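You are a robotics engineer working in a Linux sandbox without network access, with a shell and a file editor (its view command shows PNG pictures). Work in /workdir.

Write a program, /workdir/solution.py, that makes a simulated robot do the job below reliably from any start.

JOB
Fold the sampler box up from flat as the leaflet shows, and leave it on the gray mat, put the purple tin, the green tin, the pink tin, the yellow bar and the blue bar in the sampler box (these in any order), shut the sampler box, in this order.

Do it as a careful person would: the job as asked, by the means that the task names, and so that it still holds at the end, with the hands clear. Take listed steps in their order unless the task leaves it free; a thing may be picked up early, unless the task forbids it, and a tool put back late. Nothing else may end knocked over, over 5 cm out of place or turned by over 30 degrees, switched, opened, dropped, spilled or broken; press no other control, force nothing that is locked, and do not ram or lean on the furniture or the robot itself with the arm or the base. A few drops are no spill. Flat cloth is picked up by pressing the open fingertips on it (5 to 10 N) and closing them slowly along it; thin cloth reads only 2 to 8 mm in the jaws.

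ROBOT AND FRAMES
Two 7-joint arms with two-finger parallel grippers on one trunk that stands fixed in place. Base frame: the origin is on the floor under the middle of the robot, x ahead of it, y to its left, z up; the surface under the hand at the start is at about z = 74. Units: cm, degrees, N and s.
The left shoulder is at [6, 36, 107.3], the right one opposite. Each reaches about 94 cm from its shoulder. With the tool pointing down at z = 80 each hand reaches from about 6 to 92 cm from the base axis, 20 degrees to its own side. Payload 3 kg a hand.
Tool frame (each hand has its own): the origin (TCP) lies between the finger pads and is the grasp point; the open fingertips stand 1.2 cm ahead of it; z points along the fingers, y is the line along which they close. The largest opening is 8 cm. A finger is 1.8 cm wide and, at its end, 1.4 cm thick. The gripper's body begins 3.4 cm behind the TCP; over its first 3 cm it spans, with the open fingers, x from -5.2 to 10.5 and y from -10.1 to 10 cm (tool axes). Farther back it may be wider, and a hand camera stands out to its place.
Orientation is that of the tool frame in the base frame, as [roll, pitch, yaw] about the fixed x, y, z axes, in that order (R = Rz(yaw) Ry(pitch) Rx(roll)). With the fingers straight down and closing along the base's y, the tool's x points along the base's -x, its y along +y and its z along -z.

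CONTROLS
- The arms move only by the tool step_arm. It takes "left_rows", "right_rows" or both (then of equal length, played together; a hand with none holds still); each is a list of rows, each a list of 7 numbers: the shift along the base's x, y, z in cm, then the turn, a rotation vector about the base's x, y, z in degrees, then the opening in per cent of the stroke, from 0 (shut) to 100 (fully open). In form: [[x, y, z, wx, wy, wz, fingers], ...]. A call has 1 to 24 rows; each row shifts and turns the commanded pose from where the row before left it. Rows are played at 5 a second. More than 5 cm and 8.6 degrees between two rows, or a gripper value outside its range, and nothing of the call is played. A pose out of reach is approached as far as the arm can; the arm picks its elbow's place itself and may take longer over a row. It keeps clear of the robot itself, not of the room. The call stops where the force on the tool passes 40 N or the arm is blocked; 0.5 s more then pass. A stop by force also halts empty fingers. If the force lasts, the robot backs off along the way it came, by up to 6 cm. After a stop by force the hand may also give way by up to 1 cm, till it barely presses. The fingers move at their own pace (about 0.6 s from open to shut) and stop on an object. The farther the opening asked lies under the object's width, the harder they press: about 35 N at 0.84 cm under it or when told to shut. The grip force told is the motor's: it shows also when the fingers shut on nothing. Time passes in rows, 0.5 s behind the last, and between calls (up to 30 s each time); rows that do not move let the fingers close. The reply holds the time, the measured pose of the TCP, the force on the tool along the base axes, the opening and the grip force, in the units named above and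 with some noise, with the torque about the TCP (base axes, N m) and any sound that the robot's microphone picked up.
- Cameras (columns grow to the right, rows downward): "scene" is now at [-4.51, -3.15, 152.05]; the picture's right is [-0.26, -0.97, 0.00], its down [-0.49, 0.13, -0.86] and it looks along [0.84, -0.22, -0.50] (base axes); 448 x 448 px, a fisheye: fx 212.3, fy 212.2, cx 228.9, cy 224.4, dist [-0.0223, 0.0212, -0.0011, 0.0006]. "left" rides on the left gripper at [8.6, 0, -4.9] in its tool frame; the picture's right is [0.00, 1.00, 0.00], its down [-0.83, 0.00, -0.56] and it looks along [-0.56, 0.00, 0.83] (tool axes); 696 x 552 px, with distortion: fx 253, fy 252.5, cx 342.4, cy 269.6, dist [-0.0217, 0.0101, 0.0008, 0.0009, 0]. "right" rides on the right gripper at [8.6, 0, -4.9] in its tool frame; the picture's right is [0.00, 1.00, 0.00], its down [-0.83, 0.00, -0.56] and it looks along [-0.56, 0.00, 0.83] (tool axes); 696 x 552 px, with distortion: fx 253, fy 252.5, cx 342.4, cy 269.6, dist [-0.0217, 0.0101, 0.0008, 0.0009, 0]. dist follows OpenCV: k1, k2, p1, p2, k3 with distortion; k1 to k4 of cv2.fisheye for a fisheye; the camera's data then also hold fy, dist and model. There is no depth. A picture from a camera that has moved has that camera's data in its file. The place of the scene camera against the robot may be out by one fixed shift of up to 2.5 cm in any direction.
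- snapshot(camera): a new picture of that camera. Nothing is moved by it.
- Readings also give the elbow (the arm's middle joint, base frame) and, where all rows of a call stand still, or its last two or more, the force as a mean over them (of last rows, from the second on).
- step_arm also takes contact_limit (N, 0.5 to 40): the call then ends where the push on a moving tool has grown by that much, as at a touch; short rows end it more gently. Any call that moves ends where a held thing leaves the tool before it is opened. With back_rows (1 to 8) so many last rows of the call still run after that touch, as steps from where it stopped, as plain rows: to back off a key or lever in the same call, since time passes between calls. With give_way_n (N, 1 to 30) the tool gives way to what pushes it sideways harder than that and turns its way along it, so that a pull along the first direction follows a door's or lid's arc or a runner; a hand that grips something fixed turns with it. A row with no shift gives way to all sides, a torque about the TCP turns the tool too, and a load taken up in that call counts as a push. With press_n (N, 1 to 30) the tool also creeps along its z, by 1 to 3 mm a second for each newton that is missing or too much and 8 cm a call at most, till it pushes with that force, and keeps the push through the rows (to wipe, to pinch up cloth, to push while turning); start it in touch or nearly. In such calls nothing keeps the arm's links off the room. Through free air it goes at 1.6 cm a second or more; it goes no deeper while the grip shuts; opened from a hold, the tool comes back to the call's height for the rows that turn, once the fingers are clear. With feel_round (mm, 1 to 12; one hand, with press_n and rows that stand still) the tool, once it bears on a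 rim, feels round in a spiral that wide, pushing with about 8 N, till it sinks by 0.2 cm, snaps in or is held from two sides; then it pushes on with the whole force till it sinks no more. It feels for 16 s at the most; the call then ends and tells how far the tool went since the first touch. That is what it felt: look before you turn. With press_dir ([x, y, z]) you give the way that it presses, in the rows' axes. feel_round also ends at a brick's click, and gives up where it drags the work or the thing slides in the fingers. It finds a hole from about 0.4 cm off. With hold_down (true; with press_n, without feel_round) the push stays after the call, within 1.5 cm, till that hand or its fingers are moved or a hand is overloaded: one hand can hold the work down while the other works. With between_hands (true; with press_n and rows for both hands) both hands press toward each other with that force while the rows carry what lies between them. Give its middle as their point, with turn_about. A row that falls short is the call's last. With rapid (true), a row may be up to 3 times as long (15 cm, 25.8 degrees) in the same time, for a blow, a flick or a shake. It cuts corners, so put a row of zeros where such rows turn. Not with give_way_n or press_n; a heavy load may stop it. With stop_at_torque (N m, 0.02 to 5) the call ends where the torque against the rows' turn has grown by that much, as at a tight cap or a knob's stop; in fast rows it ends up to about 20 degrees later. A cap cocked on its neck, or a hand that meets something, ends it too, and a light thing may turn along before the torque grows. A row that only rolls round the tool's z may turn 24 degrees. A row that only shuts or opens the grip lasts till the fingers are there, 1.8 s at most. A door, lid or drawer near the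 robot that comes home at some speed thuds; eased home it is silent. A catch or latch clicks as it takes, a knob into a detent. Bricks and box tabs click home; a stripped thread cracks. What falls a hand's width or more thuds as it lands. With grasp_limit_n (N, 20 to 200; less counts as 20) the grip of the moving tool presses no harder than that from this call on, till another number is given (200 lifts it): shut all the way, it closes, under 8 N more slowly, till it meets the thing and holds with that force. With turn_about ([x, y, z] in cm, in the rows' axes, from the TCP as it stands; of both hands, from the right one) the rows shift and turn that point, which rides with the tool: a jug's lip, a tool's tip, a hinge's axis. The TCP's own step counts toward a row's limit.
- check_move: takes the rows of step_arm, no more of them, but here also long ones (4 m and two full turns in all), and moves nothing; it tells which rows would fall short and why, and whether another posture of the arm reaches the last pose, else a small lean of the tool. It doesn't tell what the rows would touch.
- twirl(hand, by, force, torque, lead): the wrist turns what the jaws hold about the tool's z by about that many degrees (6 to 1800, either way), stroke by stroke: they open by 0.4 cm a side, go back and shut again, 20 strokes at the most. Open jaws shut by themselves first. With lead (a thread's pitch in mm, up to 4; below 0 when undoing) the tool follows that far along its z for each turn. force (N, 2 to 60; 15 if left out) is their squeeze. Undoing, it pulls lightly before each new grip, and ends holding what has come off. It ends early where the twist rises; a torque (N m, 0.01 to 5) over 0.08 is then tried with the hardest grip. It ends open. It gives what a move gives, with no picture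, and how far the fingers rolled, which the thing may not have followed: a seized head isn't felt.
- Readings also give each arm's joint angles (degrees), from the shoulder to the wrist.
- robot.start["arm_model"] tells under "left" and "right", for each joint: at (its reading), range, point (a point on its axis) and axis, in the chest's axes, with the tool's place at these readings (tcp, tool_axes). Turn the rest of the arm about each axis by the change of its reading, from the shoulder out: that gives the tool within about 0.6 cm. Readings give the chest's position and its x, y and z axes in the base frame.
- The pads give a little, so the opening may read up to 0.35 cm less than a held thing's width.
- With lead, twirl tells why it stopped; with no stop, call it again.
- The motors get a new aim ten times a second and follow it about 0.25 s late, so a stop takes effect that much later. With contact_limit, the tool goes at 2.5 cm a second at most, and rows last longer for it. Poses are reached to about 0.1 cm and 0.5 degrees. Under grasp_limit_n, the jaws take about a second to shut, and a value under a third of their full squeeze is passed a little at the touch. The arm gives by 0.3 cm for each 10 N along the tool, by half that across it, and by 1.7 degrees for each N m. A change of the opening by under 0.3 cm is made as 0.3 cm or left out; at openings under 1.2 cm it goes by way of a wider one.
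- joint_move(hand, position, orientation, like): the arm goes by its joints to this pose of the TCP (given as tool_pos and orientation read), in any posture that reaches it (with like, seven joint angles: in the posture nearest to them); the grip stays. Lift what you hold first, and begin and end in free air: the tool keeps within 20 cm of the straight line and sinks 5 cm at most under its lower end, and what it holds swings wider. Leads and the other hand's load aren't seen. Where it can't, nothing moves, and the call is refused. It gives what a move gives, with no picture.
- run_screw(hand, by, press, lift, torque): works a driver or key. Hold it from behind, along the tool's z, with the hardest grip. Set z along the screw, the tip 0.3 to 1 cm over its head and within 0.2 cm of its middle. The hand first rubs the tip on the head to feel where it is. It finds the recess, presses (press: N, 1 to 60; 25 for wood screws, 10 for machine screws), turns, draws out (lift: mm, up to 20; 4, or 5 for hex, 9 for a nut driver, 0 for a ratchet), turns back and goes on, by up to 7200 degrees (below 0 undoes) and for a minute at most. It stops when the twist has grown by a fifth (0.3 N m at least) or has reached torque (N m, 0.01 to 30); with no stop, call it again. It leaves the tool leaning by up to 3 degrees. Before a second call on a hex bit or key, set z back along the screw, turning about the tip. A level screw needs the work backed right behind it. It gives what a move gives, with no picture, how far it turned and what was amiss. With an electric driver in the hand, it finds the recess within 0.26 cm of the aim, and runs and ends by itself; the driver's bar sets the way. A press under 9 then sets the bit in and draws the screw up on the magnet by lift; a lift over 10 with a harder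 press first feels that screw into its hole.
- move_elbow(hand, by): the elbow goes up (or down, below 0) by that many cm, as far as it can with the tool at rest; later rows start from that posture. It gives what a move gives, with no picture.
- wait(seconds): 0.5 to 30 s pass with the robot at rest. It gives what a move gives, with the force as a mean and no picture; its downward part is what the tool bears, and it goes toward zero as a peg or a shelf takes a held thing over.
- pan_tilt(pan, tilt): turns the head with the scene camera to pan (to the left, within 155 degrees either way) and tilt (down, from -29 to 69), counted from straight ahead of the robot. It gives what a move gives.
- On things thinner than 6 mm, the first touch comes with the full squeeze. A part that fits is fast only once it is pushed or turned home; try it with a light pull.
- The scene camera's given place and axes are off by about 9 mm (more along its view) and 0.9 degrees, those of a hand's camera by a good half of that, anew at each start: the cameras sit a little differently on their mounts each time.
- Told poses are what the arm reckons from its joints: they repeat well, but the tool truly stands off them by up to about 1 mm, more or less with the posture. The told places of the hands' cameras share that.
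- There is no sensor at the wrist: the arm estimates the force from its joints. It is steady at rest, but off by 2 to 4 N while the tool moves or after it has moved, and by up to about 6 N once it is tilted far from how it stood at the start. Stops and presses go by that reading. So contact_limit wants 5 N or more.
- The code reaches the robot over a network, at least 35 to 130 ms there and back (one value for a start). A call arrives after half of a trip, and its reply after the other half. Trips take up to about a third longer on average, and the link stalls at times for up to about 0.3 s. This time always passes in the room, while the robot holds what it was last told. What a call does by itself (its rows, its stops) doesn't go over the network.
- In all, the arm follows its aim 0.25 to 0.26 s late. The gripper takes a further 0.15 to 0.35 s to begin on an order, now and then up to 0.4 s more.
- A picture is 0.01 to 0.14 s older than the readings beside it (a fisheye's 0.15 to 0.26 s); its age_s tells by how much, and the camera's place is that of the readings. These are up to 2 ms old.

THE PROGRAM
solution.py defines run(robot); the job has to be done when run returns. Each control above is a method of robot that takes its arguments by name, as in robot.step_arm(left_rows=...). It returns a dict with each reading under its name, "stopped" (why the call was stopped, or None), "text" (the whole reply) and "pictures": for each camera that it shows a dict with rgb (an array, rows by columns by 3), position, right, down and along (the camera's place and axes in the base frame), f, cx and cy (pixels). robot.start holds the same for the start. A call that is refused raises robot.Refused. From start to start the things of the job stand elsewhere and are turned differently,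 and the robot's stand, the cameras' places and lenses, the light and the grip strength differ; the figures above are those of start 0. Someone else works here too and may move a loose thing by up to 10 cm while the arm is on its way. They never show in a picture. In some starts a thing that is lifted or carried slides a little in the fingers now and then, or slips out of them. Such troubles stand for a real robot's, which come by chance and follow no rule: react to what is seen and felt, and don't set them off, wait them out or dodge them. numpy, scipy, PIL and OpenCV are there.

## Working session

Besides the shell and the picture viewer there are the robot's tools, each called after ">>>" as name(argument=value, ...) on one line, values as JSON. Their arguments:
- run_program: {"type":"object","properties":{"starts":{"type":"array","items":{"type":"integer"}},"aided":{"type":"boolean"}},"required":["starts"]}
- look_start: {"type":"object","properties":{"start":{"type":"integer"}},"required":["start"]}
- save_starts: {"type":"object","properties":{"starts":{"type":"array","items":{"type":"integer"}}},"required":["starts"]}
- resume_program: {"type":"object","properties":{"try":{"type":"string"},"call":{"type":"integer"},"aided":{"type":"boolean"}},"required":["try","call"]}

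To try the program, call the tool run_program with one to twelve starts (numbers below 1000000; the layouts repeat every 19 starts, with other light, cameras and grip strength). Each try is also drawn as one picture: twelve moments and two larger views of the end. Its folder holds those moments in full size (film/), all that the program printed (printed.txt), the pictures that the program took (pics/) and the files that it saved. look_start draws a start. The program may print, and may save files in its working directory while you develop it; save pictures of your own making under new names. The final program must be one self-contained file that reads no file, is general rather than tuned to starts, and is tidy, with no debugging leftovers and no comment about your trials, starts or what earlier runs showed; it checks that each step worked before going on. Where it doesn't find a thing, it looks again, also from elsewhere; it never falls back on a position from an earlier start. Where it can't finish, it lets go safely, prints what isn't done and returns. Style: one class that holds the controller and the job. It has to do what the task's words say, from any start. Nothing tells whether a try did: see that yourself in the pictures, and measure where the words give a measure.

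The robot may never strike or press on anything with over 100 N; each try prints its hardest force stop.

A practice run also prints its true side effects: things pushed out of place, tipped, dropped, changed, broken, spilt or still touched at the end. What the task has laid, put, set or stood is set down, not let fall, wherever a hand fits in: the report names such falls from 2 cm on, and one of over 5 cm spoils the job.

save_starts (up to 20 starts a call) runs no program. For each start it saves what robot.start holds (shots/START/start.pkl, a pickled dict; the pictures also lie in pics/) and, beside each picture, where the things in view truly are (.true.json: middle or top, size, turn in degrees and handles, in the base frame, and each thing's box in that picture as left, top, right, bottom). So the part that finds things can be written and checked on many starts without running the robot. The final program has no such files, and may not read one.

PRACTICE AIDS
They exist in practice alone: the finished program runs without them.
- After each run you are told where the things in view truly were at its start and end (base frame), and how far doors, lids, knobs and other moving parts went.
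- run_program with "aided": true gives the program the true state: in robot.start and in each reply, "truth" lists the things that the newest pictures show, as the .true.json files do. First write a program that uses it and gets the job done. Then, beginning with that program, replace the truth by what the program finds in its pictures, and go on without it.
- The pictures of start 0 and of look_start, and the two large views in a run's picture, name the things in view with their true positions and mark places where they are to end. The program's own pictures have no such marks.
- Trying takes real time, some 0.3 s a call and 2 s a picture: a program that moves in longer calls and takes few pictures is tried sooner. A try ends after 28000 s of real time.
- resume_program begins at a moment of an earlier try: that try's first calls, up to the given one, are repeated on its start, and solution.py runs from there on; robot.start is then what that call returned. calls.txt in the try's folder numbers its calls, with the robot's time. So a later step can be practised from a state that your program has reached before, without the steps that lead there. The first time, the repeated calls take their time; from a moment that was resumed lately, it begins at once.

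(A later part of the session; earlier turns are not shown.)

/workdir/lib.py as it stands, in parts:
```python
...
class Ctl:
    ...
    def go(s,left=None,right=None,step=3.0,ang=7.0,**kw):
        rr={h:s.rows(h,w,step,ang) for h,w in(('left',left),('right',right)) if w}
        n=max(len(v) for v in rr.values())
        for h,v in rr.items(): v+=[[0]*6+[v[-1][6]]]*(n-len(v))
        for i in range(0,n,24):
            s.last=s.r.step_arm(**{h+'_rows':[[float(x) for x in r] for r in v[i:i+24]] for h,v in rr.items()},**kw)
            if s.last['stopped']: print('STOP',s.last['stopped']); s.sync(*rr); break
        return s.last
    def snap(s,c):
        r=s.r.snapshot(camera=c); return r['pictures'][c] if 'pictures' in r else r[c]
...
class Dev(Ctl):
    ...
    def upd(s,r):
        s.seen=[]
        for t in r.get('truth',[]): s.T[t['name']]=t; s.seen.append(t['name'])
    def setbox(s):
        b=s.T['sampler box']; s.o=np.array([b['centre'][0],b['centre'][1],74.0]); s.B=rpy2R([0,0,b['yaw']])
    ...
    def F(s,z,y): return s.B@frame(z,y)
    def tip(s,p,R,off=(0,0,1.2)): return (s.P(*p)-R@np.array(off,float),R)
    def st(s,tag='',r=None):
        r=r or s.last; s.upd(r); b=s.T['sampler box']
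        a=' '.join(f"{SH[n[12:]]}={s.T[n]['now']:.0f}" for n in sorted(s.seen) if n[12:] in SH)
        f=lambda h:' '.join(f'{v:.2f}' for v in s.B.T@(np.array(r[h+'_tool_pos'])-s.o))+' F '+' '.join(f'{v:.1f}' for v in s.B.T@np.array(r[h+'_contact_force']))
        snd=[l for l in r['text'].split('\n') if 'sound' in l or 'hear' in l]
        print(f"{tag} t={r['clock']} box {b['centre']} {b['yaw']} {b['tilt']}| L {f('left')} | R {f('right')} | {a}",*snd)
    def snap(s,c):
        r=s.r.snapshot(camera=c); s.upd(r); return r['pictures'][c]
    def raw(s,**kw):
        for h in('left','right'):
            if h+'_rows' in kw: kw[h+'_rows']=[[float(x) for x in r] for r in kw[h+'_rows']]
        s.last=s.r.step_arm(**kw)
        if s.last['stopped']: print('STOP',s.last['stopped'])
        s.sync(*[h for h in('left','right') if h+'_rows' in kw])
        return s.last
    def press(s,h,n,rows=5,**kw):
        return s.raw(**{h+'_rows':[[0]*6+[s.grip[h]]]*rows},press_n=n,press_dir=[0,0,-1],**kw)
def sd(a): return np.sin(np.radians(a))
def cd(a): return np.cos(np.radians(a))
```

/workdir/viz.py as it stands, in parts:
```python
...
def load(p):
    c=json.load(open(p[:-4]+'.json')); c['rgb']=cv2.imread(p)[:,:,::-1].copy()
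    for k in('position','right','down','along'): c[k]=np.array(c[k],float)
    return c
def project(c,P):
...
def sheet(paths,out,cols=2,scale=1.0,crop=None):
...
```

```bash
cd /workdir; cat > solution.py <<'E'
import sys,os
sys.path.insert(0,'/workdir')
from lib import *
def run(robot):
    c=Dev(robot)
    robot.pan_tilt(pan=-5,tilt=50)
    RL=c.F([0,sd(25),-cd(25)],[1,0,0])
    c.go(left=[c.tip((-5,-6,8),RL)+(0,)],right=[c.tip((12,4,8),c.F([0,0,-1],[-1,0,0]))+(8,)])
    c.go(left=[c.tip((-5,-6,1.2),RL)])
    c.snap('scene'); c.snap('right')
    c.press('left',20,hold_down=True)
    def ang(): c.upd(c.last); return c.T['sampler box right side']['now']
    tilt=3.5
    RR=c.F([-sd(tilt),0,-cd(tilt)],[-1,0,0]); off=(0,-4,1.2)
    c.go(right=[c.tip((15.0,4,2),RR,off)+(8,),c.tip((15.0,4,0.5),RR,off)])
    c.go(right=[c.tip((15.0,4,0.0),RR,off)],step=0.2)
    c.go(right=[c.tip((14.2,4,0.05),RR,off)],step=0.2)
    inw=list(c.B@np.array([-1,0,0.]))
    c.raw(right_rows=[[0,0,0,0,0,0,100]]*4+[[0,0,0.05,0,0,0,100]]*20,press_n=8,press_dir=inw); c.st('a')
    c.raw(right_rows=[[0,0,0.05,0,0,0,100]]*24,press_n=7,press_dir=inw); c.st('b')
    c.setbox()
    p,R=c.cmd['right']; q=c.B.T@(p+R@np.array(off)-c.o); print(q)
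    c.go(right=[c.tip((q[0]-1,4,q[2]),RR,off)],step=0.2); c.st('c')
    h=q[2]
    for a in (45,60,90,105,120,135):
        h=1.5 if a<50 else 2.5
        x=9.13+h/np.tan(np.radians(a)) if a<=90 else 9.13+5.25*cd(a)
        c.go(right=[c.tip((x+0.15,4,h),RR,off)],step=0.5); A=[ang()]
        c.go(right=[c.tip((min(x+3,14.5) if a<100 else 12,4,h if a>50 else 0.8),RR,off)],step=1); A.append(ang())
        for w in (2,10):
            c.last=robot.wait(seconds=w); A.append(ang())
        print(a,A)
    c.last=robot.wait(seconds=30); print(ang());c.last=robot.wait(seconds=30); print(ang())
    c.snap('left')
E
```

```text
(no output)
```

>>> run_program(starts=[8], aided=true)

```text
start 8: the program ran to its end; ended at 189 s after 39 calls; force stops 0; side effects: sampler is still touched; picture: runs/009_start8/film.png
truly, at the start (base frame, cm): sampler box middle [58.5, -7.8, 74.2], turned 174.0 degrees; gray mat top [57.1, -6.0, 74.0], turned -90.0 degrees; purple tin middle [58.8, 23.8, 75.9], turned -125.0 degrees; sampler box inside top [58.5, -7.9, 74.3], turned 174.0 degrees; green tin middle [51.4, 29.0, 75.9], turned -125.0 degrees; pink tin middle [44.1, 34.1, 75.9], turned -125.0 degrees; yellow bar middle [59.9, 32.3, 75.9], turned -125.0 degrees; blue bar middle [51.7, 38.0, 75.9], turned -125.0 degrees; cream prep board middle [53.6, 32.0, 74.5], turned -125.0 degrees; sampler box back wall middle [57.3, -17.9, 74.2], turned to -0.0 degrees (shut 90.0, open 0.0); sampler box right side middle [46.8, -6.4, 74.2], turned to -0.0 degrees (shut 90.0, open 0.0); sampler box right back ear middle [45.7, -16.5, 74.2], turned to 0.0 degrees (shut 90.0, open 0.0); sampler box left side middle [70.2, -9.1, 74.2], turned to -0.0 degrees (shut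 90.0, open 0.0); sampler box front wall middle [59.6, 2.4, 74.2], turned to -0.0 degrees (shut 90.0, open 0.0); sampler box left back ear middle [69.0, -19.2, 74.2], turned to 0.0 degrees (shut 90.0, open 0.0); sampler box lid middle [56.2, -27.6, 74.2], turned to 0.0 degrees (shut 90.0, open 0.0)
truly, at the end (base frame, cm): sampler box middle [58.9, -7.9, 74.2], turned 174.0 degrees; gray mat top [57.1, -6.0, 74.0], turned -90.0 degrees; purple tin middle [58.8, 23.8, 75.9], turned -125.0 degrees; sampler box inside top [58.9, -8.1, 74.3], turned 174.0 degrees; green tin middle [51.4, 29.0, 75.9], turned -125.0 degrees; pink tin middle [44.1, 34.1, 75.9], turned -125.0 degrees; yellow bar middle [59.9, 32.3, 75.9], turned -125.0 degrees; blue bar middle [51.7, 38.0, 75.9], turned -125.0 degrees; sampler box front wall middle [59.9, 2.2, 74.2], turned to 0.0 degrees (shut 90.0, open 0.0); sampler box right side middle [47.2, -6.8, 74.2], turned to 1.0 degrees (shut 90.0, open 0.0); sampler box left front ear middle [71.6, 1.0, 74.2], turned to 0.0 degrees (shut 90.0, open 0.0); sampler box right back ear middle [46.2, -16.8, 74.2], turned to -0.0 degrees (shut 90.0, open 0.0); sampler box wall top middle [60.2, 5.1, 74.2], turned to -0.0 degrees (shut 90.0, open 0.0); sampler box left side middle [70.6, -9.1, 74.2], turned to 0.0 degrees (shut 90.0, open 0.0); sampler box inner wall middle [60.5, 8.0, 74.2], turned to -0.0 degrees (shut 90.0, open 0.0); sampler box back wall middle [57.9, -18.1, 74.2], turned to -0.0 degrees (shut 90.0, open 0.0)
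truly, parts that move: sampler box back wall turns from 90 (shut) to 0 (open) degrees: -0 at the start, -0 to -0 on the way, -0 at the end; sampler box right side turns from 90 (shut) to 0 (open) degrees: -0 at the start, -0 to 1.1 on the way, 1 at the end; sampler box right back ear turns from 90 (shut) to 0 (open) degrees: 0 at the start, 0 to 0 on the way, -0 at the end; sampler box left side turns from 90 (shut) to 0 (open) degrees: -0 at the start, -0 to -0 on the way, 0 at the end; sampler box front wall turns from 90 (shut) to 0 (open) degrees: -0 at the start, -0 to -0 on the way, 0 at the end; sampler box left back ear turns from 90 (shut) to 0 (open) degrees: 0 at the start, 0 to 0 on the way, 0 at the end; sampler box lid turns from 90 (shut) to 0 (open) degrees: 0 at the start, 0 to 0 on the way, 0 at the end; sampler box left front ear turns from 90 (shut) to 0 (open) degrees: -0 at the start, -0 to -0 on the way, 0 at the end
a t=19.0 box [58.9, -7.9, 74.2] 174.0 0| L -5.31 -6.45 1.72 F -0.4 0.8 19.7 | R 8.92 4.08 2.50 F 1.5 0.5 0.1 | BW=-0 FW=0 IW=-0 LFE=0 LS=0 RBE=0 RS=1 WT=-0
b t=24.4 box [58.9, -7.9, 74.2] 174.0 0| L -5.32 -6.45 1.72 F -0.7 0.8 19.6 | R 6.52 4.01 3.72 F 1.8 0.3 -0.5 | BW=-0 FW=0 IW=-0 LFE=0 LS=0 RBE=0 RS=1 WT=-0
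[10.84119024  3.93674382  2.27121467]
c t=26.1 box [58.9, -7.9, 74.2] 174.0 0| L -4.92 -6.51 1.72 F -1.0 1.3 19.3 | R 5.84 3.98 3.71 F 1.6 0.5 -0.1 | BW=-0 FW=0 IW=-0 LFE=0 LS=0 RBE=0 RS=1 WT=-0
45 [1.1, 1.1, 1.1, 1.1]
60 [1.1, 1.1, 1.1, 1.1]
90 [1.1, 1.1, 1.1, 1.1]
105 [1.1, 1.1, 1.1, 1.1]
120 [1.1, 1.1, 1.1, 1.1]
135 [1.1, 1.1, 1.1, 1.1]
1.0
1.0
```

```bash
cd /workdir; cat > solution.py <<'E'
import sys,os
sys.path.insert(0,'/workdir')
from lib import *
def run(robot):
    c=Dev(robot)
    robot.pan_tilt(pan=-5,tilt=50)
    RL=c.F([0,sd(25),-cd(25)],[1,0,0])
    c.go(left=[c.tip((-5,-6,8),RL)+(0,)],right=[c.tip((12,4,8),c.F([0,0,-1],[-1,0,0]))+(8,)])
    c.go(left=[c.tip((-5,-6,1.2),RL)])
    c.snap('scene'); c.snap('right')
    c.press('left',20,hold_down=True)
    def ang(): c.upd(c.last); return c.T['sampler box right side']['now']
    Rt=lambda t:c.F([-sd(t),0,-cd(t)],[-1,0,0]); off=(0,-4,1.2)
    RR=Rt(3)
    c.go(right=[c.tip((15.0,4,2),RR,off)+(8,),c.tip((15.0,4,0.5),RR,off)])
    c.go(right=[c.tip((15.0,4,0.05),RR,off)],step=0.2)
    c.go(right=[c.tip((14.05,4,0.08),RR,off)],step=0.2); c.st('in')
    for t0 in (3,12,21):
        c.go(right=[c.tip((14.05-0.012*(t-3),4,0.08+1.4*(sd(t)-sd(3))),Rt(t),off) for t in np.linspace(t0,t0+9,7)[1:]]); c.st(f'pry{t0+9}')
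    if ang()<4: return
    c.snap('left')
    RR=Rt(30)
    for x,z in((13.4,1.2),(12.8,1.7),(12,2.0)):
        c.go(right=[c.tip((x,4,z),RR,off)],step=0.2); c.st('c')
    if ang()<15: return
    c.setbox()
    for a in (45,60,90,105,120,135):
        RR=Rt(20 if a<70 else 0)
        h=1.5 if a<50 else 2.5
        x=9.13+h/np.tan(np.radians(a)) if a<=90 else 9.13+5.25*cd(a)
        c.go(right=[c.tip((x+0.15,4,h),RR,off)],step=0.5); A=[ang()]
        c.go(right=[c.tip((min(x+3,14.5) if a<100 else 12,4,h if a>50 else 1.0),RR,off)],step=1); A.append(ang())
        for w in (2,5):
            c.last=robot.wait(seconds=w); A.append(ang())
        print(a,A)
    c.last=robot.wait(seconds=30); print(ang());c.last=robot.wait(seconds=30); print(ang())
    c.snap('left')
E
```

```text
(no output)
```

>>> run_program(starts=[8], aided=true)

```text
start 8: the program ran to its end; ended at 17 s after 12 calls; force stops 0; side effects: sampler is still touched; picture: runs/010_start8/film.png
truly, at the start (base frame, cm): sampler box middle [58.5, -7.8, 74.2], turned 174.0 degrees; gray mat top [57.1, -6.0, 74.0], turned -90.0 degrees; purple tin middle [58.8, 23.8, 75.9], turned -125.0 degrees; sampler box inside top [58.5, -7.9, 74.3], turned 174.0 degrees; green tin middle [51.4, 29.0, 75.9], turned -125.0 degrees; pink tin middle [44.1, 34.1, 75.9], turned -125.0 degrees; yellow bar middle [59.9, 32.3, 75.9], turned -125.0 degrees; blue bar middle [51.7, 38.0, 75.9], turned -125.0 degrees; cream prep board middle [53.6, 32.0, 74.5], turned -125.0 degrees; sampler box back wall middle [57.3, -17.9, 74.2], turned to -0.0 degrees (shut 90.0, open 0.0); sampler box right side middle [46.8, -6.4, 74.2], turned to -0.0 degrees (shut 90.0, open 0.0); sampler box right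 back ear middle [45.7, -16.5, 74.2], turned to 0.0 degrees (shut 90.0, open 0.0); sampler box left side middle [70.2, -9.1, 74.2], turned to -0.0 degrees (shut 90.0, open 0.0); sampler box front wall middle [59.6, 2.4, 74.2], turned to -0.0 degrees (shut 90.0, open 0.0); sampler box left back ear middle [69.0, -19.2, 74.2], turned to 0.0 degrees (shut 90.0, open 0.0); sampler box lid middle [56.2, -27.6, 74.2], turned to 0.0 degrees (shut 90.0, open 0.0)
truly, at the end (base frame, cm): sampler box middle [58.8, -7.9, 74.2], turned 174.0 degrees; gray mat top [57.1, -6.0, 74.0], turned -90.0 degrees; purple tin middle [58.8, 23.8, 75.9], turned -125.0 degrees; sampler box inside top [58.8, -8.1, 74.3], turned 174.0 degrees; green tin middle [51.4, 29.0, 75.9], turned -125.0 degrees; pink tin middle [44.1, 34.1, 75.9], turned -125.0 degrees; yellow bar middle [59.9, 32.3, 75.9], turned -125.0 degrees; blue bar middle [51.7, 38.0, 75.9], turned -125.0 degrees; sampler box right side middle [47.1, -6.7, 74.2], turned to 1.0 degrees (shut 90.0, open 0.0); sampler box front wall middle [59.8, 2.2, 74.2], turned to 0.0 degrees (shut 90.0, open 0.0); sampler box right back ear middle [46.1, -16.8, 74.2], turned to 0.0 degrees (shut 90.0, open 0.0); sampler box left front ear middle [71.5, 1.0, 74.2], turned to 0.0 degrees (shut 90.0, open 0.0); sampler box wall top middle [60.1, 5.1, 74.2], turned to -0.0 degrees (shut 90.0, open 0.0); sampler box left side middle [70.5, -9.1, 74.2], turned to 0.0 degrees (shut 90.0, open 0.0); sampler box inner wall middle [60.4, 8.0, 74.2], turned to -0.0 degrees (shut 90.0, open 0.0); sampler box back wall middle [57.7, -18.1, 74.2], turned to -0.0 degrees (shut 90.0, open 0.0)
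truly, parts that move: sampler box back wall turns from 90 (shut) to 0 (open) degrees: -0 at the start, -0 to -0 on the way, -0 at the end; sampler box right side turns from 90 (shut) to 0 (open) degrees: -0 at the start, -0 to 1.3 on the way, 1 at the end; sampler box right back ear turns from 90 (shut) to 0 (open) degrees: 0 at the start, 0 to 0 on the way, 0 at the end; sampler box left side turns from 90 (shut) to 0 (open) degrees: -0 at the start, -0 to -0 on the way, 0 at the end; sampler box front wall turns from 90 (shut) to 0 (open) degrees: -0 at the start, -0 to -0 on the way, 0 at the end; sampler box left back ear turns from 90 (shut) to 0 (open) degrees: 0 at the start, 0 to 0 on the way, 0 at the end; sampler box lid turns from 90 (shut) to 0 (open) degrees: 0 at the start, 0 to 0 on the way, 0 at the end; sampler box left front ear turns from 90 (shut) to 0 (open) degrees: -0 at the start, -0 to -0 on the way, 0 at the end
in t=11.8 box [58.6, -7.8, 74.2] 173.0 0| L -5.10 -6.47 1.72 F 2.4 -1.4 18.7 | R 10.36 4.05 1.51 F 5.7 0.3 3.7 | BW=0 FW=0 IW=-0 LFE=0 LS=0 RBE=0 RS=-0 WT=-0
pry12 t=13.6 box [58.7, -7.9, 74.2] 174.0 0| L -5.22 -6.42 1.71 F 1.4 -0.9 20.3 | R 10.47 4.08 2.38 F 3.7 0.6 -0.6 | BW=-0 FW=0 IW=-0 LFE=0 LS=0 RBE=0 RS=1 WT=-0
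pry21 t=15.3 box [58.8, -7.9, 74.2] 174.0 0| L -5.24 -6.41 1.71 F 1.1 -0.7 20.6 | R 10.67 4.13 3.14 F 1.9 0.5 1.7 | BW=-0 FW=0 IW=-0 LFE=0 LS=0 RBE=0 RS=1 WT=-0
pry30 t=17.1 box [58.8, -7.9, 74.2] 174.0 0| L -5.25 -6.41 1.71 F 0.9 -0.8 20.2 | R 10.99 4.11 3.83 F 0.6 0.5 3.9 | BW=-0 FW=0 IW=-0 LFE=0 LS=0 RBE=0 RS=1 WT=-0
```

```bash
cd /workdir; ls runs/006_start8/pics/*right.png runs/008_start8/pics/*right.png; python3 -c "
from viz import *; import glob
a=sorted(glob.glob('runs/006_start8/pics/*right.png')); b=sorted(glob.glob('runs/008_start8/pics/*right.png'))
sheet([a[2],b[2],b[3]],'pics/s.png',3,4,crop=(160,320,290,460))"
```

```text
runs/006_start8/pics/000_right.png
runs/006_start8/pics/006_right.png
runs/006_start8/pics/020_right.png
runs/006_start8/pics/029_right.png
runs/008_start8/pics/000_right.png
runs/008_start8/pics/006_right.png
runs/008_start8/pics/014_right.png
runs/008_start8/pics/027_right.png
```

View /workdir/pics/s.png

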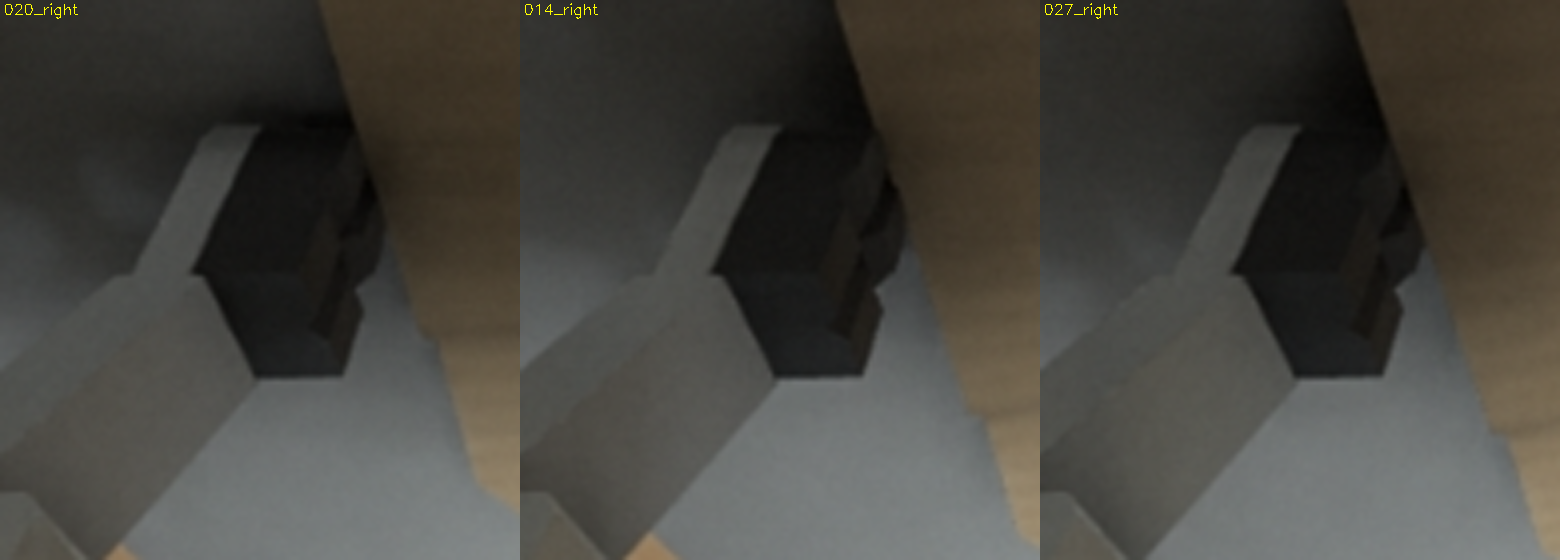

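```bash
cd /workdir; python3 -c "
from viz import *
c=load('runs/003_start8/pics/000_left.png')
for x in (34,35,36,37,37.6,38): print(x,project(c,[x,20,74]))
im=c['rgb']; u=int(project(c,[36,20,74])[0]); print([(v,tuple(int(a) for a in im[v,u])) for v in range(20,75,3)])
"
cat > solution.py <<'E'
import sys,os
sys.path.insert(0,'/workdir')
from lib import *
def run(robot):
    c=Dev(robot)
    robot.pan_tilt(pan=-5,tilt=50)
    RL=c.F([0,0,-1],[1,0,0])
    c.go(left=[c.tip((0,0,8),RL)+(8,)],right=[([40,-35,100],None,0)])
    c.go(left=[c.tip((0,0,0.8),RL)])
    c.snap('scene'); c.snap('left')
    c.press('left',10); c.st('press')
    c.raw(left_rows=[[-0.5,0,0,0,0,0.25,100]]*23+[[0]*6+[100]],press_n=10,press_dir=[0,0,-1]); c.st('drag'); c.setbox()
    RL=c.F([0,sd(25),-cd(25)],[1,0,0])
    c.go(left=[c.tip((0,0,4),c.cmd['left'][1])+(0,),c.tip((-5,-6,3),RL),c.tip((-5,-6,1.0),RL)])
    c.press('left',15,hold_down=True)
    def ang(): c.upd(c.last); return c.T['sampler box right side']['now']
    Rt=lambda t:c.F([-sd(t),0,-cd(t)],[0,-1,0]); off=(0.9,0,1.2)
    RR=Rt(35)
    c.go(right=[c.tip((17,2,8),RR,off)+(4,),c.tip((16.5,2,-0.6),RR,off),c.tip((13.6,2,-0.6),RR,off)]); c.st('under')
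    c.snap('right')
    c.setbox()
    def probe(a,R,x,z,xb,zb):
        c.go(right=[c.tip((x,2,z),R,off)],step=0.3); A=[ang()]
        c.go(right=[c.tip((xb,2,zb),R,off)],step=0.3); A.append(ang())
        for w in (2,5):
            c.last=robot.wait(seconds=w); A.append(ang())
        print(a,A)
    for z in (0.4,0.8,1.3,2.0): probe(z,RR,13.4,z,13.6,-0.4)
    c.go(right=[c.tip((13.4,2,1.5),RR,off)])
    RR=Rt(20)
    probe(45,RR,11.2,2,13.5,1.5)
    RR=Rt(0); c.go(right=[c.tip((13.5,2,2.5),RR,off)])
    probe(60,RR,10.7,2.5,14,2.5)
    probe(90,RR,9.3,2.5,13,2.5)
    for a in (105,120,135,150): probe(a,RR,9.13+5.25*cd(a)+0.15,2,12,2)
    c.last=robot.wait(seconds=30); print(ang());c.last=robot.wait(seconds=30); print(ang()); c.st('end')
    c.snap('left')
E
```

```text
34 [185.31065517 -20.89394318]
35 [189.40567667  -4.29246198]
36 [193.20695285  11.3112338 ]
37 [196.75745853  26.04172725]
37.6 [198.78199825  34.50353245]
38 [200.0915944   39.99955189]
[(20, (196, 167, 127)), (23, (191, 168, 134)), (26, (149, 150, 146)), (29, (142, 148, 147)), (32, (143, 148, 148)), (35, (145, 151, 150)), (38, (145, 152, 151)), (41, (143, 149, 148)), (44, (142, 147, 147)), (47, (138, 144, 143)), (50, (137, 142, 140)), (53, (141, 146, 144)), (56, (143, 149, 148)), (59, (146, 151, 151)), (62, (146, 152, 152)), (65, (145, 151, 151)), (68, (146, 151, 151)), (71, (144, 149, 149)), (74, (144, 150, 148))]
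```

>>> run_program(starts=[8], aided=true)

```text
start 8: the program ran to its end; ended at 246 s after 62 calls; force stops 4, the hardest at 180 N; side effects: sampler is still touched; picture: runs/011_start8/film.png
truly, at the start (base frame, cm): sampler box middle [58.5, -7.8, 74.2], turned 174.0 degrees; gray mat top [57.1, -6.0, 74.0], turned -90.0 degrees; purple tin middle [58.8, 23.8, 75.9], turned -125.0 degrees; sampler box inside top [58.5, -7.9, 74.3], turned 174.0 degrees; green tin middle [51.4, 29.0, 75.9], turned -125.0 degrees; pink tin middle [44.1, 34.1, 75.9], turned -125.0 degrees; yellow bar middle [59.9, 32.3, 75.9], turned -125.0 degrees; blue bar middle [51.7, 38.0, 75.9], turned -125.0 degrees; cream prep board middle [53.6, 32.0, 74.5], turned -125.0 degrees; sampler box back wall middle [57.3, -17.9, 74.2], turned to -0.0 degrees (shut 90.0, open 0.0); sampler box right side middle [46.8, -6.4, 74.2], turned to -0.0 degrees (shut 90.0, open 0.0); sampler box right back ear middle [45.7, -16.5, 74.2], turned to 0.0 degrees (shut 90.0, open 0.0); sampler box left side middle [70.2, -9.1, 74.2], turned to -0.0 degrees (shut 90.0, open 0.0); sampler box front wall middle [59.6, 2.4, 74.2], turned to -0.0 degrees (shut 90.0, open 0.0); sampler box left back ear middle [69.0, -19.2, 74.2], turned to 0.0 degrees (shut 90.0, open 0.0); sampler box lid middle [56.2, -27.6, 74.2], turned to 0.0 degrees (shut 90.0, open 0.0)
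truly, at the end (base frame, cm): sampler box middle [50.5, -7.8, 74.2], turned 180.0 degrees; gray mat top [57.1, -6.0, 74.0], turned -90.0 degrees; purple tin middle [58.8, 23.8, 75.9], turned -125.0 degrees; sampler box inside top [50.5, -8.0, 74.3], turned 180.0 degrees; green tin middle [51.4, 29.0, 75.9], turned -125.0 degrees; pink tin middle [44.1, 34.1, 75.9], turned -125.0 degrees; yellow bar middle [59.9, 32.3, 75.9], turned -125.0 degrees; blue bar middle [51.7, 38.0, 75.9], turned -125.0 degrees; sampler box right side middle [38.7, -7.8, 74.2], turned to -0.0 degrees (shut 90.0, open 0.0); sampler box front wall middle [50.5, 2.4, 74.2], turned to 0.0 degrees (shut 90.0, open 0.0); sampler box wall top middle [50.5, 5.3, 74.2], turned to -0.0 degrees (shut 90.0, open 0.0); sampler box left front ear middle [62.2, 2.4, 74.2], turned to 0.0 degrees (shut 90.0, open 0.0); sampler box right back ear middle [38.7, -17.9, 74.2], turned to 0.1 degrees (shut 90.0, open 0.0); sampler box inner wall middle [50.5, 8.2, 74.2], turned to -0.0 degrees (shut 90.0, open 0.0); sampler box left side middle [62.3, -7.8, 74.2], turned to 0.3 degrees (shut 90.0, open 0.0); sampler box right front ear middle [38.8, 2.4, 74.2], turned to 0.9 degrees (shut 90.0, open 0.0)
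truly, parts that move: sampler box back wall turns from 90 (shut) to 0 (open) degrees: -0 at the start, -0 to -0 on the way, -0 at the end; sampler box right side turns from 90 (shut) to 0 (open) degrees: -0 at the start, -1.6 to -0 on the way, -0 at the end; sampler box right back ear turns from 90 (shut) to 0 (open) degrees: 0 at the start, 0 to 0.1 on the way, 0.1 at the end; sampler box left side turns from 90 (shut) to 0 (open) degrees: -0 at the start, -0 to 0.3 on the way, 0.3 at the end; sampler box front wall turns from 90 (shut) to 0 (open) degrees: -0 at the start, -0 to -0 on the way, 0 at the end; sampler box left back ear turns from 90 (shut) to 0 (open) degrees: 0 at the start, 0 to 0 on the way, 0 at the end; sampler box lid turns from 90 (shut) to 0 (open) degrees: 0 at the start, 0 to 0 on the way, 0 at the end; sampler box wall top turns from 90 (shut) to 0 (open) degrees: -0 at the start, -0 to -0 on the way, -0 at the end
press t=8.9 box [58.5, -7.8, 74.2] 173.0 0| L -0.02 -0.00 1.48 F 1.2 -0.3 9.9 | R 15.62 28.96 26.01 F 0.5 1.5 0.2 | BW=0 FW=0 LBE=0 LFE=0 LS=0 RBE=0 RFE=0 RS=0 WT=-0
drag t=14.3 box [49.5, -7.7, 74.2] -180.0 0| L 11.14 1.12 1.53 F -6.0 0.4 10.8 | R 15.62 28.96 26.00 F 1.3 0.6 0.2 | BW=0 FW=0 IW=-0 LBE=0 LS=0 RBE=0 RFE=0 RS=0 WT=0
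STOP stopped in row 7 (left hand): the force on the tool passed its limit at 40 N (the readings are from after the stop); the commanded pose is now the measured one
STOP stopped in row 15 (right hand): the force on the tool passed its limit at 180 N (the readings are from after the stop); the commanded pose is now the measured one
under t=23.3 box [49.9, -7.7, 74.2] -179.0 0| L -4.83 -6.57 1.78 F -3.0 2.4 0.4 | R 15.37 1.95 0.81 F 5.0 -1.0 5.7 | BW=-0 FW=0 IW=-0 LFE=0 LS=0 RBE=0 RFE=1 RS=0 WT=-0
STOP stopped in row 3 (right hand): the force on the tool passed its limit at 40 N (the readings are from after the stop); the commanded pose is now the measured one
STOP stopped in row 5 (right hand): the force on the tool passed its limit at 48 N (the readings are from after the stop); the commanded pose is now the measured one
0.4 [0.0, 0.0, 0.0, 0.0]
0.8 [-0.0, -1.6, -1.6, -1.6]
1.3 [0.0, -1.6, -1.6, -1.6]
2.0 [-0.0, -1.6, -1.6, -1.6]
45 [0.0, 0.0, 0.0, 0.0]
60 [0.0, 0.0, 0.0, 0.0]
90 [0.0, 0.0, 0.0, 0.0]
105 [0.0, 0.0, 0.0, 0.0]
120 [0.0, 0.0, 0.0, 0.0]
135 [-0.0, 0.0, 0.0, 0.0]
150 [0.0, 0.0, 0.0, 0.0]
-0.0
-0.0
end t=245.9 box [50.5, -7.8, 74.2] 180.0 0| L -4.56 -6.49 1.77 F -0.6 1.6 1.1 | R 15.01 1.99 3.11 F 0.9 0.5 0.8 | BW=-0 FW=0 IW=-0 LFE=0 LS=0 RBE=0 RFE=1 RS=-0 WT=-0
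```

```bash
cd /workdir; cat >> lib.py <<'E'
def _free(s,h,up=1.5):
    s.raw(**{h+'_rows':[[0,0,up/2,0,0,0,s.grip[h]]]*2+[[0]*6+[s.grip[h]]]})
Dev.free=_free
def _drag(s,h,to,yaw=None):
    for i in range(4):
        s.upd(s.last); b=s.T['sampler box']; d=np.array(to)-np.array(b['centre'][:2])
        dy=0 if yaw is None else (yaw-b['yaw']+180)%360-180
        if np.linalg.norm(d)<0.3 and abs(dy)<1.1: break
        n=int(min(23,max(3,np.linalg.norm(d)/0.6)))
        s.raw(**{h+'_rows':[[d[0]/n,d[1]/n,0,0,0,dy/n,s.grip[h]]]*n+[[0]*6+[s.grip[h]]]},press_n=8,press_dir=[0,0,-1]); s.st('drag')
    s.free(h); s.upd(s.last); s.setbox()
Dev.drag=_drag
E
python3 - <<'E'
s=open('/workdir/solution.py').read()
a=s.index("    c.press('left',10)"); b=s.index("    RL=c.F([0,sd(25)")
s=s[:a]+"    c.press('left',10); c.drag('left',(46.0,-8),180)\n"+s[b:]
s=s.replace("c.tip((-5,-6,1.0),RL)","c.tip((-5,-6,1.3),RL)")
s=s.replace("c.tip((16.5,2,-0.6),RR,off),c.tip((13.6,2,-0.6),RR,off)]); c.st('under')","c.tip((16.5,2,1),RR,off)]); c.go(right=[c.tip((16.0,2,-0.6),RR,off),c.tip((13.6,2,-0.6),RR,off)],step=0.4); c.st('under')")
s=s.replace("    c.go(right=[c.tip((13.4,2,1.5),RR,off)])","    if ang()<4: return\n    c.go(right=[c.tip((13.4,2,1.5),RR,off)],step=0.5)")
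s=s.replace("for w in (2,5)","for w in (3,)").replace("c.tip((13.5,2,2.5),RR,off)])","c.tip((13.5,2,2.5),RR,off)],step=0.5)")
open('/workdir/solution.py','w').write(s)
E
```

```text
(no output)
```

>>> run_program(starts=[8], aided=true)

```text
start 8: the program ran to its end; ended at 58 s after 27 calls; force stops 0; side effects: sampler is still touched; sampler right side is still touched; picture: runs/012_start8/film.png
truly, at the start (base frame, cm): sampler box middle [58.5, -7.8, 74.2], turned 174.0 degrees; gray mat top [57.1, -6.0, 74.0], turned -90.0 degrees; purple tin middle [58.8, 23.8, 75.9], turned -125.0 degrees; sampler box inside top [58.5, -7.9, 74.3], turned 174.0 degrees; green tin middle [51.4, 29.0, 75.9], turned -125.0 degrees; pink tin middle [44.1, 34.1, 75.9], turned -125.0 degrees; yellow bar middle [59.9, 32.3, 75.9], turned -125.0 degrees; blue bar middle [51.7, 38.0, 75.9], turned -125.0 degrees; cream prep board middle [53.6, 32.0, 74.5], turned -125.0 degrees; sampler box back wall middle [57.3, -17.9, 74.2], turned to -0.0 degrees (shut 90.0, open 0.0); sampler box right side middle [46.8, -6.4, 74.2], turned to -0.0 degrees (shut 90.0, open 0.0); sampler box right back ear middle [45.7, -16.5, 74.2], turned to 0.0 degrees (shut 90.0, open 0.0); sampler box left side middle [70.2, -9.1, 74.2], turned to -0.0 degrees (shut 90.0, open 0.0); sampler box front wall middle [59.6, 2.4, 74.2], turned to -0.0 degrees (shut 90.0, open 0.0); sampler box left back ear middle [69.0, -19.2, 74.2], turned to 0.0 degrees (shut 90.0, open 0.0); sampler box lid middle [56.2, -27.6, 74.2], turned to 0.0 degrees (shut 90.0, open 0.0)
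truly, at the end (base frame, cm): sampler box middle [46.9, -8.2, 74.3], turned -177.0 degrees; gray mat top [57.1, -6.0, 74.0], turned -90.0 degrees; purple tin middle [58.8, 23.8, 75.9], turned -125.0 degrees; sampler box inside top [46.9, -8.3, 74.4], turned -177.0 degrees; green tin middle [51.4, 29.0, 75.9], turned -125.0 degrees; pink tin middle [44.1, 34.1, 75.9], turned -125.0 degrees; yellow bar middle [59.9, 32.3, 75.9], turned -125.0 degrees; blue bar middle [51.7, 38.0, 75.9], turned -125.0 degrees; sampler box right side middle [35.2, -8.8, 74.1], turned to -6.9 degrees (shut 90.0, open 0.0); sampler box front wall middle [46.4, 2.0, 74.3], turned to 0.3 degrees (shut 90.0, open 0.0); sampler box left front ear middle [58.1, 2.6, 74.2], turned to 0.3 degrees (shut 90.0, open 0.0); sampler box wall top middle [46.3, 4.9, 74.3], turned to -0.0 degrees (shut 90.0, open 0.0); sampler box right back ear middle [35.7, -18.9, 74.2], turned to 0.2 degrees (shut 90.0, open 0.0); sampler box left side middle [58.7, -7.6, 74.2], turned to 0.7 degrees (shut 90.0, open 0.0); sampler box inner wall middle [46.1, 7.8, 74.3], turned to -0.0 degrees (shut 90.0, open 0.0); sampler box right front ear middle [34.7, 1.4, 74.1], turned to 0.4 degrees (shut 90.0, open 0.0)
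truly, parts that move: sampler box back wall turns from 90 (shut) to 0 (open) degrees: -0 at the start, -0.5 to -0 on the way, -0.5 at the end; sampler box right side turns from 90 (shut) to 0 (open) degrees: -0 at the start, -6.9 to -0 on the way, -6.9 at the end; sampler box right back ear turns from 90 (shut) to 0 (open) degrees: 0 at the start, 0 to 0.2 on the way, 0.2 at the end; sampler box left side turns from 90 (shut) to 0 (open) degrees: -0 at the start, -0 to 0.7 on the way, 0.7 at the end; sampler box front wall turns from 90 (shut) to 0 (open) degrees: -0 at the start, -0 to 0.3 on the way, 0.3 at the end; sampler box left back ear turns from 90 (shut) to 0 (open) degrees: 0 at the start, 0 to 0 on the way, 0 at the end; sampler box lid turns from 90 (shut) to 0 (open) degrees: 0 at the start, 0 to 0 on the way, 0 at the end; sampler box wall top turns from 90 (shut) to 0 (open) degrees: -0 at the start, -0 to -0 on the way, -0 at the end
drag t=13.8 box [49.3, -7.8, 74.2] -178.0 0| L 12.09 1.45 1.53 F -4.5 -0.8 8.7 | R 15.61 28.95 26.00 F 1.0 1.2 -0.2 | BW=0 FW=0 IW=0 LBE=0 LS=0 RBE=0 RFE=0 RS=0 WT=0
drag t=15.6 box [46.9, -7.9, 74.2] -178.0 0| L 15.36 1.97 1.48 F -4.2 -0.0 6.5 | R 15.61 28.96 26.00 F 0.8 0.4 -0.1 | BW=0 FW=0 IW=0 LBE=0 LS=0 RBE=0 RFE=0 RS=0 WT=0
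drag t=17.0 box [46.2, -8.1, 74.2] -179.0 0| L 16.18 2.14 1.51 F -4.1 -0.9 9.7 | R 15.61 28.96 26.00 F 0.9 0.5 -0.2 | BW=0 FW=0 IW=0 LBE=0 LS=0 RBE=0 RFE=0 RS=-0 WT=0
under t=29.6 box [47.0, -8.0, 74.2] -178.0 0| L -5.54 -6.68 1.77 F -12.1 -2.4 14.2 | R 14.19 1.88 1.04 F 18.8 2.6 7.2 | BW=-0 FW=0 IW=-0 LFE=0 LS=0 RBE=0 RFE=0 RS=-4 WT=0
0.4 [-0.0, -5.1, -6.8]
0.8 [-0.2, -5.9, -6.2]
1.3 [-0.3, -6.4, -6.9]
2.0 [-0.3, -6.7, -6.9]
```

```bash
cd /workdir; sed -i 's/off=(0.9,0,1.2)/off=(-0.9,0,1.2)/; s/c.tip((16.5,2,1),RR,off)/c.tip((16.5,2,2),RR,off)/; s/c.tip((13.6,2,-0.6),RR,off)\],step=0.4/c.tip((13.9,2,-0.6),RR,off)],step=0.4/; s/probe(z,RR,13.4,z,13.6,-0.4)/probe(z,RR,13.5,z,13.8,-0.4)/' solution.py; grep -n "off=" solution.py
```

```text
16:    Rt=lambda t:c.F([-sd(t),0,-cd(t)],[0,-1,0]); off=(-0.9,0,1.2)
```

>>> run_program(starts=[8], aided=true)

```text
start 8: the program ran to its end; ended at 56 s after 27 calls; force stops 0; side effects: sampler is still touched; picture: runs/013_start8/film.png
truly, at the start (base frame, cm): sampler box middle [58.5, -7.8, 74.2], turned 174.0 degrees; gray mat top [57.1, -6.0, 74.0], turned -90.0 degrees; purple tin middle [58.8, 23.8, 75.9], turned -125.0 degrees; sampler box inside top [58.5, -7.9, 74.3], turned 174.0 degrees; green tin middle [51.4, 29.0, 75.9], turned -125.0 degrees; pink tin middle [44.1, 34.1, 75.9], turned -125.0 degrees; yellow bar middle [59.9, 32.3, 75.9], turned -125.0 degrees; blue bar middle [51.7, 38.0, 75.9], turned -125.0 degrees; cream prep board middle [53.6, 32.0, 74.5], turned -125.0 degrees; sampler box back wall middle [57.3, -17.9, 74.2], turned to -0.0 degrees (shut 90.0, open 0.0); sampler box right side middle [46.8, -6.4, 74.2], turned to -0.0 degrees (shut 90.0, open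 0.0); sampler box right back ear middle [45.7, -16.5, 74.2], turned to 0.0 degrees (shut 90.0, open 0.0); sampler box left side middle [70.2, -9.1, 74.2], turned to -0.0 degrees (shut 90.0, open 0.0); sampler box front wall middle [59.6, 2.4, 74.2], turned to -0.0 degrees (shut 90.0, open 0.0); sampler box left back ear middle [69.0, -19.2, 74.2], turned to 0.0 degrees (shut 90.0, open 0.0); sampler box lid middle [56.2, -27.6, 74.2], turned to 0.0 degrees (shut 90.0, open 0.0)
truly, at the end (base frame, cm): sampler box middle [46.2, -8.1, 74.2], turned -179.0 degrees; gray mat top [57.1, -6.0, 74.0], turned -90.0 degrees; purple tin middle [58.8, 23.8, 75.9], turned -125.0 degrees; sampler box inside top [46.2, -8.3, 74.3], turned -179.0 degrees; green tin middle [51.4, 29.0, 75.9], turned -125.0 degrees; pink tin middle [44.1, 34.1, 75.9], turned -125.0 degrees; blue bar middle [51.7, 38.0, 75.9], turned -125.0 degrees; sampler box front wall middle [46.1, 2.1, 74.2], turned to 0.0 degrees (shut 90.0, open 0.0); sampler box left front ear middle [57.8, 2.3, 74.2], turned to 0.0 degrees (shut 90.0, open 0.0); sampler box wall top middle [46.0, 5.0, 74.2], turned to -0.0 degrees (shut 90.0, open 0.0); sampler box left side middle [58.0, -7.9, 74.2], turned to 0.0 degrees (shut 90.0, open 0.0); sampler box inner wall middle [46.0, 7.9, 74.2], turned to -0.0 degrees (shut 90.0, open 0.0); sampler box right back ear middle [34.7, -18.4, 74.2], turned to 0.0 degrees (shut 90.0, open 0.0); sampler box right lid wing middle [35.8, -28.6, 74.2], turned to 0.0 degrees (shut 90.0, open 0.0); sampler box right front ear middle [34.4, 1.9, 74.2], turned to 0.0 degrees (shut 90.0, open 0.0); sampler box back wall middle [46.4, -18.3, 74.2], turned to -0.0 degrees (shut 90.0, open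 0.0)
truly, parts that move: sampler box back wall turns from 90 (shut) to 0 (open) degrees: -0 at the start, -0 to -0 on the way, -0 at the end; sampler box right side turns from 90 (shut) to 0 (open) degrees: -0 at the start, -0 to -0 on the way, 0 at the end; sampler box right back ear turns from 90 (shut) to 0 (open) degrees: 0 at the start, 0 to 0 on the way, 0 at the end; sampler box left side turns from 90 (shut) to 0 (open) degrees: -0 at the start, -0 to -0 on the way, 0 at the end; sampler box front wall turns from 90 (shut) to 0 (open) degrees: -0 at the start, -0 to -0 on the way, 0 at the end; sampler box left back ear turns from 90 (shut) to 0 (open) degrees: 0 at the start, 0 to 0 on the way, 0 at the end; sampler box lid turns from 90 (shut) to 0 (open) degrees: 0 at the start, 0 to 0 on the way, 0 at the end; sampler box wall top turns from 90 (shut) to 0 (open) degrees: -0 at the start, -0 to -0 on the way, -0 at the end
drag t=12.8 box [49.1, -7.8, 74.2] -178.0 0| L 12.20 1.50 1.49 F -4.3 -1.4 8.3 | R 15.64 28.94 25.99 F 1.3 0.7 -0.3 | BW=0 FW=0 IW=0 LBE=0 LS=0 RBE=0 RFE=0 RS=0 WT=0
drag t=14.6 box [46.9, -7.9, 74.2] -178.0 0| L 15.22 2.01 1.50 F -4.6 -0.4 8.2 | R 15.64 28.93 25.99 F 1.9 0.6 -0.8 | BW=0 FW=0 IW=0 LBE=0 LS=0 RBE=0 RFE=0 RS=0 WT=0
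drag t=15.9 box [46.2, -8.1, 74.2] -179.0 0| L 16.12 2.23 1.48 F -4.0 -0.1 8.7 | R 15.64 28.94 25.99 F 2.4 0.9 -0.6 | BW=0 FW=0 IW=0 LBE=0 LS=0 RBE=0 RFE=0 RS=0 WT=0
under t=27.8 box [46.2, -8.1, 74.2] -179.0 0| L -5.03 -6.50 1.70 F 2.4 1.5 14.5 | R 9.91 14.36 14.76 F 1.1 -0.1 0.2 | BW=-0 FW=0 IW=-0 LFE=0 LS=0 RBE=0 RFE=0 RW=0 WT=0
0.4 [0.0, 0.0, 0.0]
0.8 [0.0, 0.0, 0.0]
1.3 [0.0, 0.0, 0.0]
2.0 [0.0, 0.0, 0.0]
```

```bash
cd /workdir; cat runs/013_start8/calls.txt | tr '\n' ';'; python3 -c "
from viz import *; import glob
sheet(sorted(glob.glob('runs/013_start8/film/*.png'))[3:9],'pics/s.png',3,1)"
```

```text
1 1.2 s pan_tilt;2 5.0 s step_arm;3 6.2 s step_arm;4 6.3 s snapshot;5 6.4 s snapshot;6 8.0 s step_arm;7 12.8 s step_arm;8 14.6 s step_arm;9 15.9 s step_arm;10 17.1 s step_arm;11 19.2 s step_arm;12 20.8 s step_arm;13 24.6 s step_arm;14 27.8 s step_arm;15 28.0 s snapshot;16 29.4 s step_arm;17 30.6 s step_arm;18 34.1 s wait;19 35.7 s step_arm;20 37.3 s step_arm;21 40.9 s wait;22 42.7 s step_arm;23 44.5 s step_arm;24 48.0 s wait;25 50.4 s step_arm;26 52.8 s step_arm;27 56.4 s wait;
```

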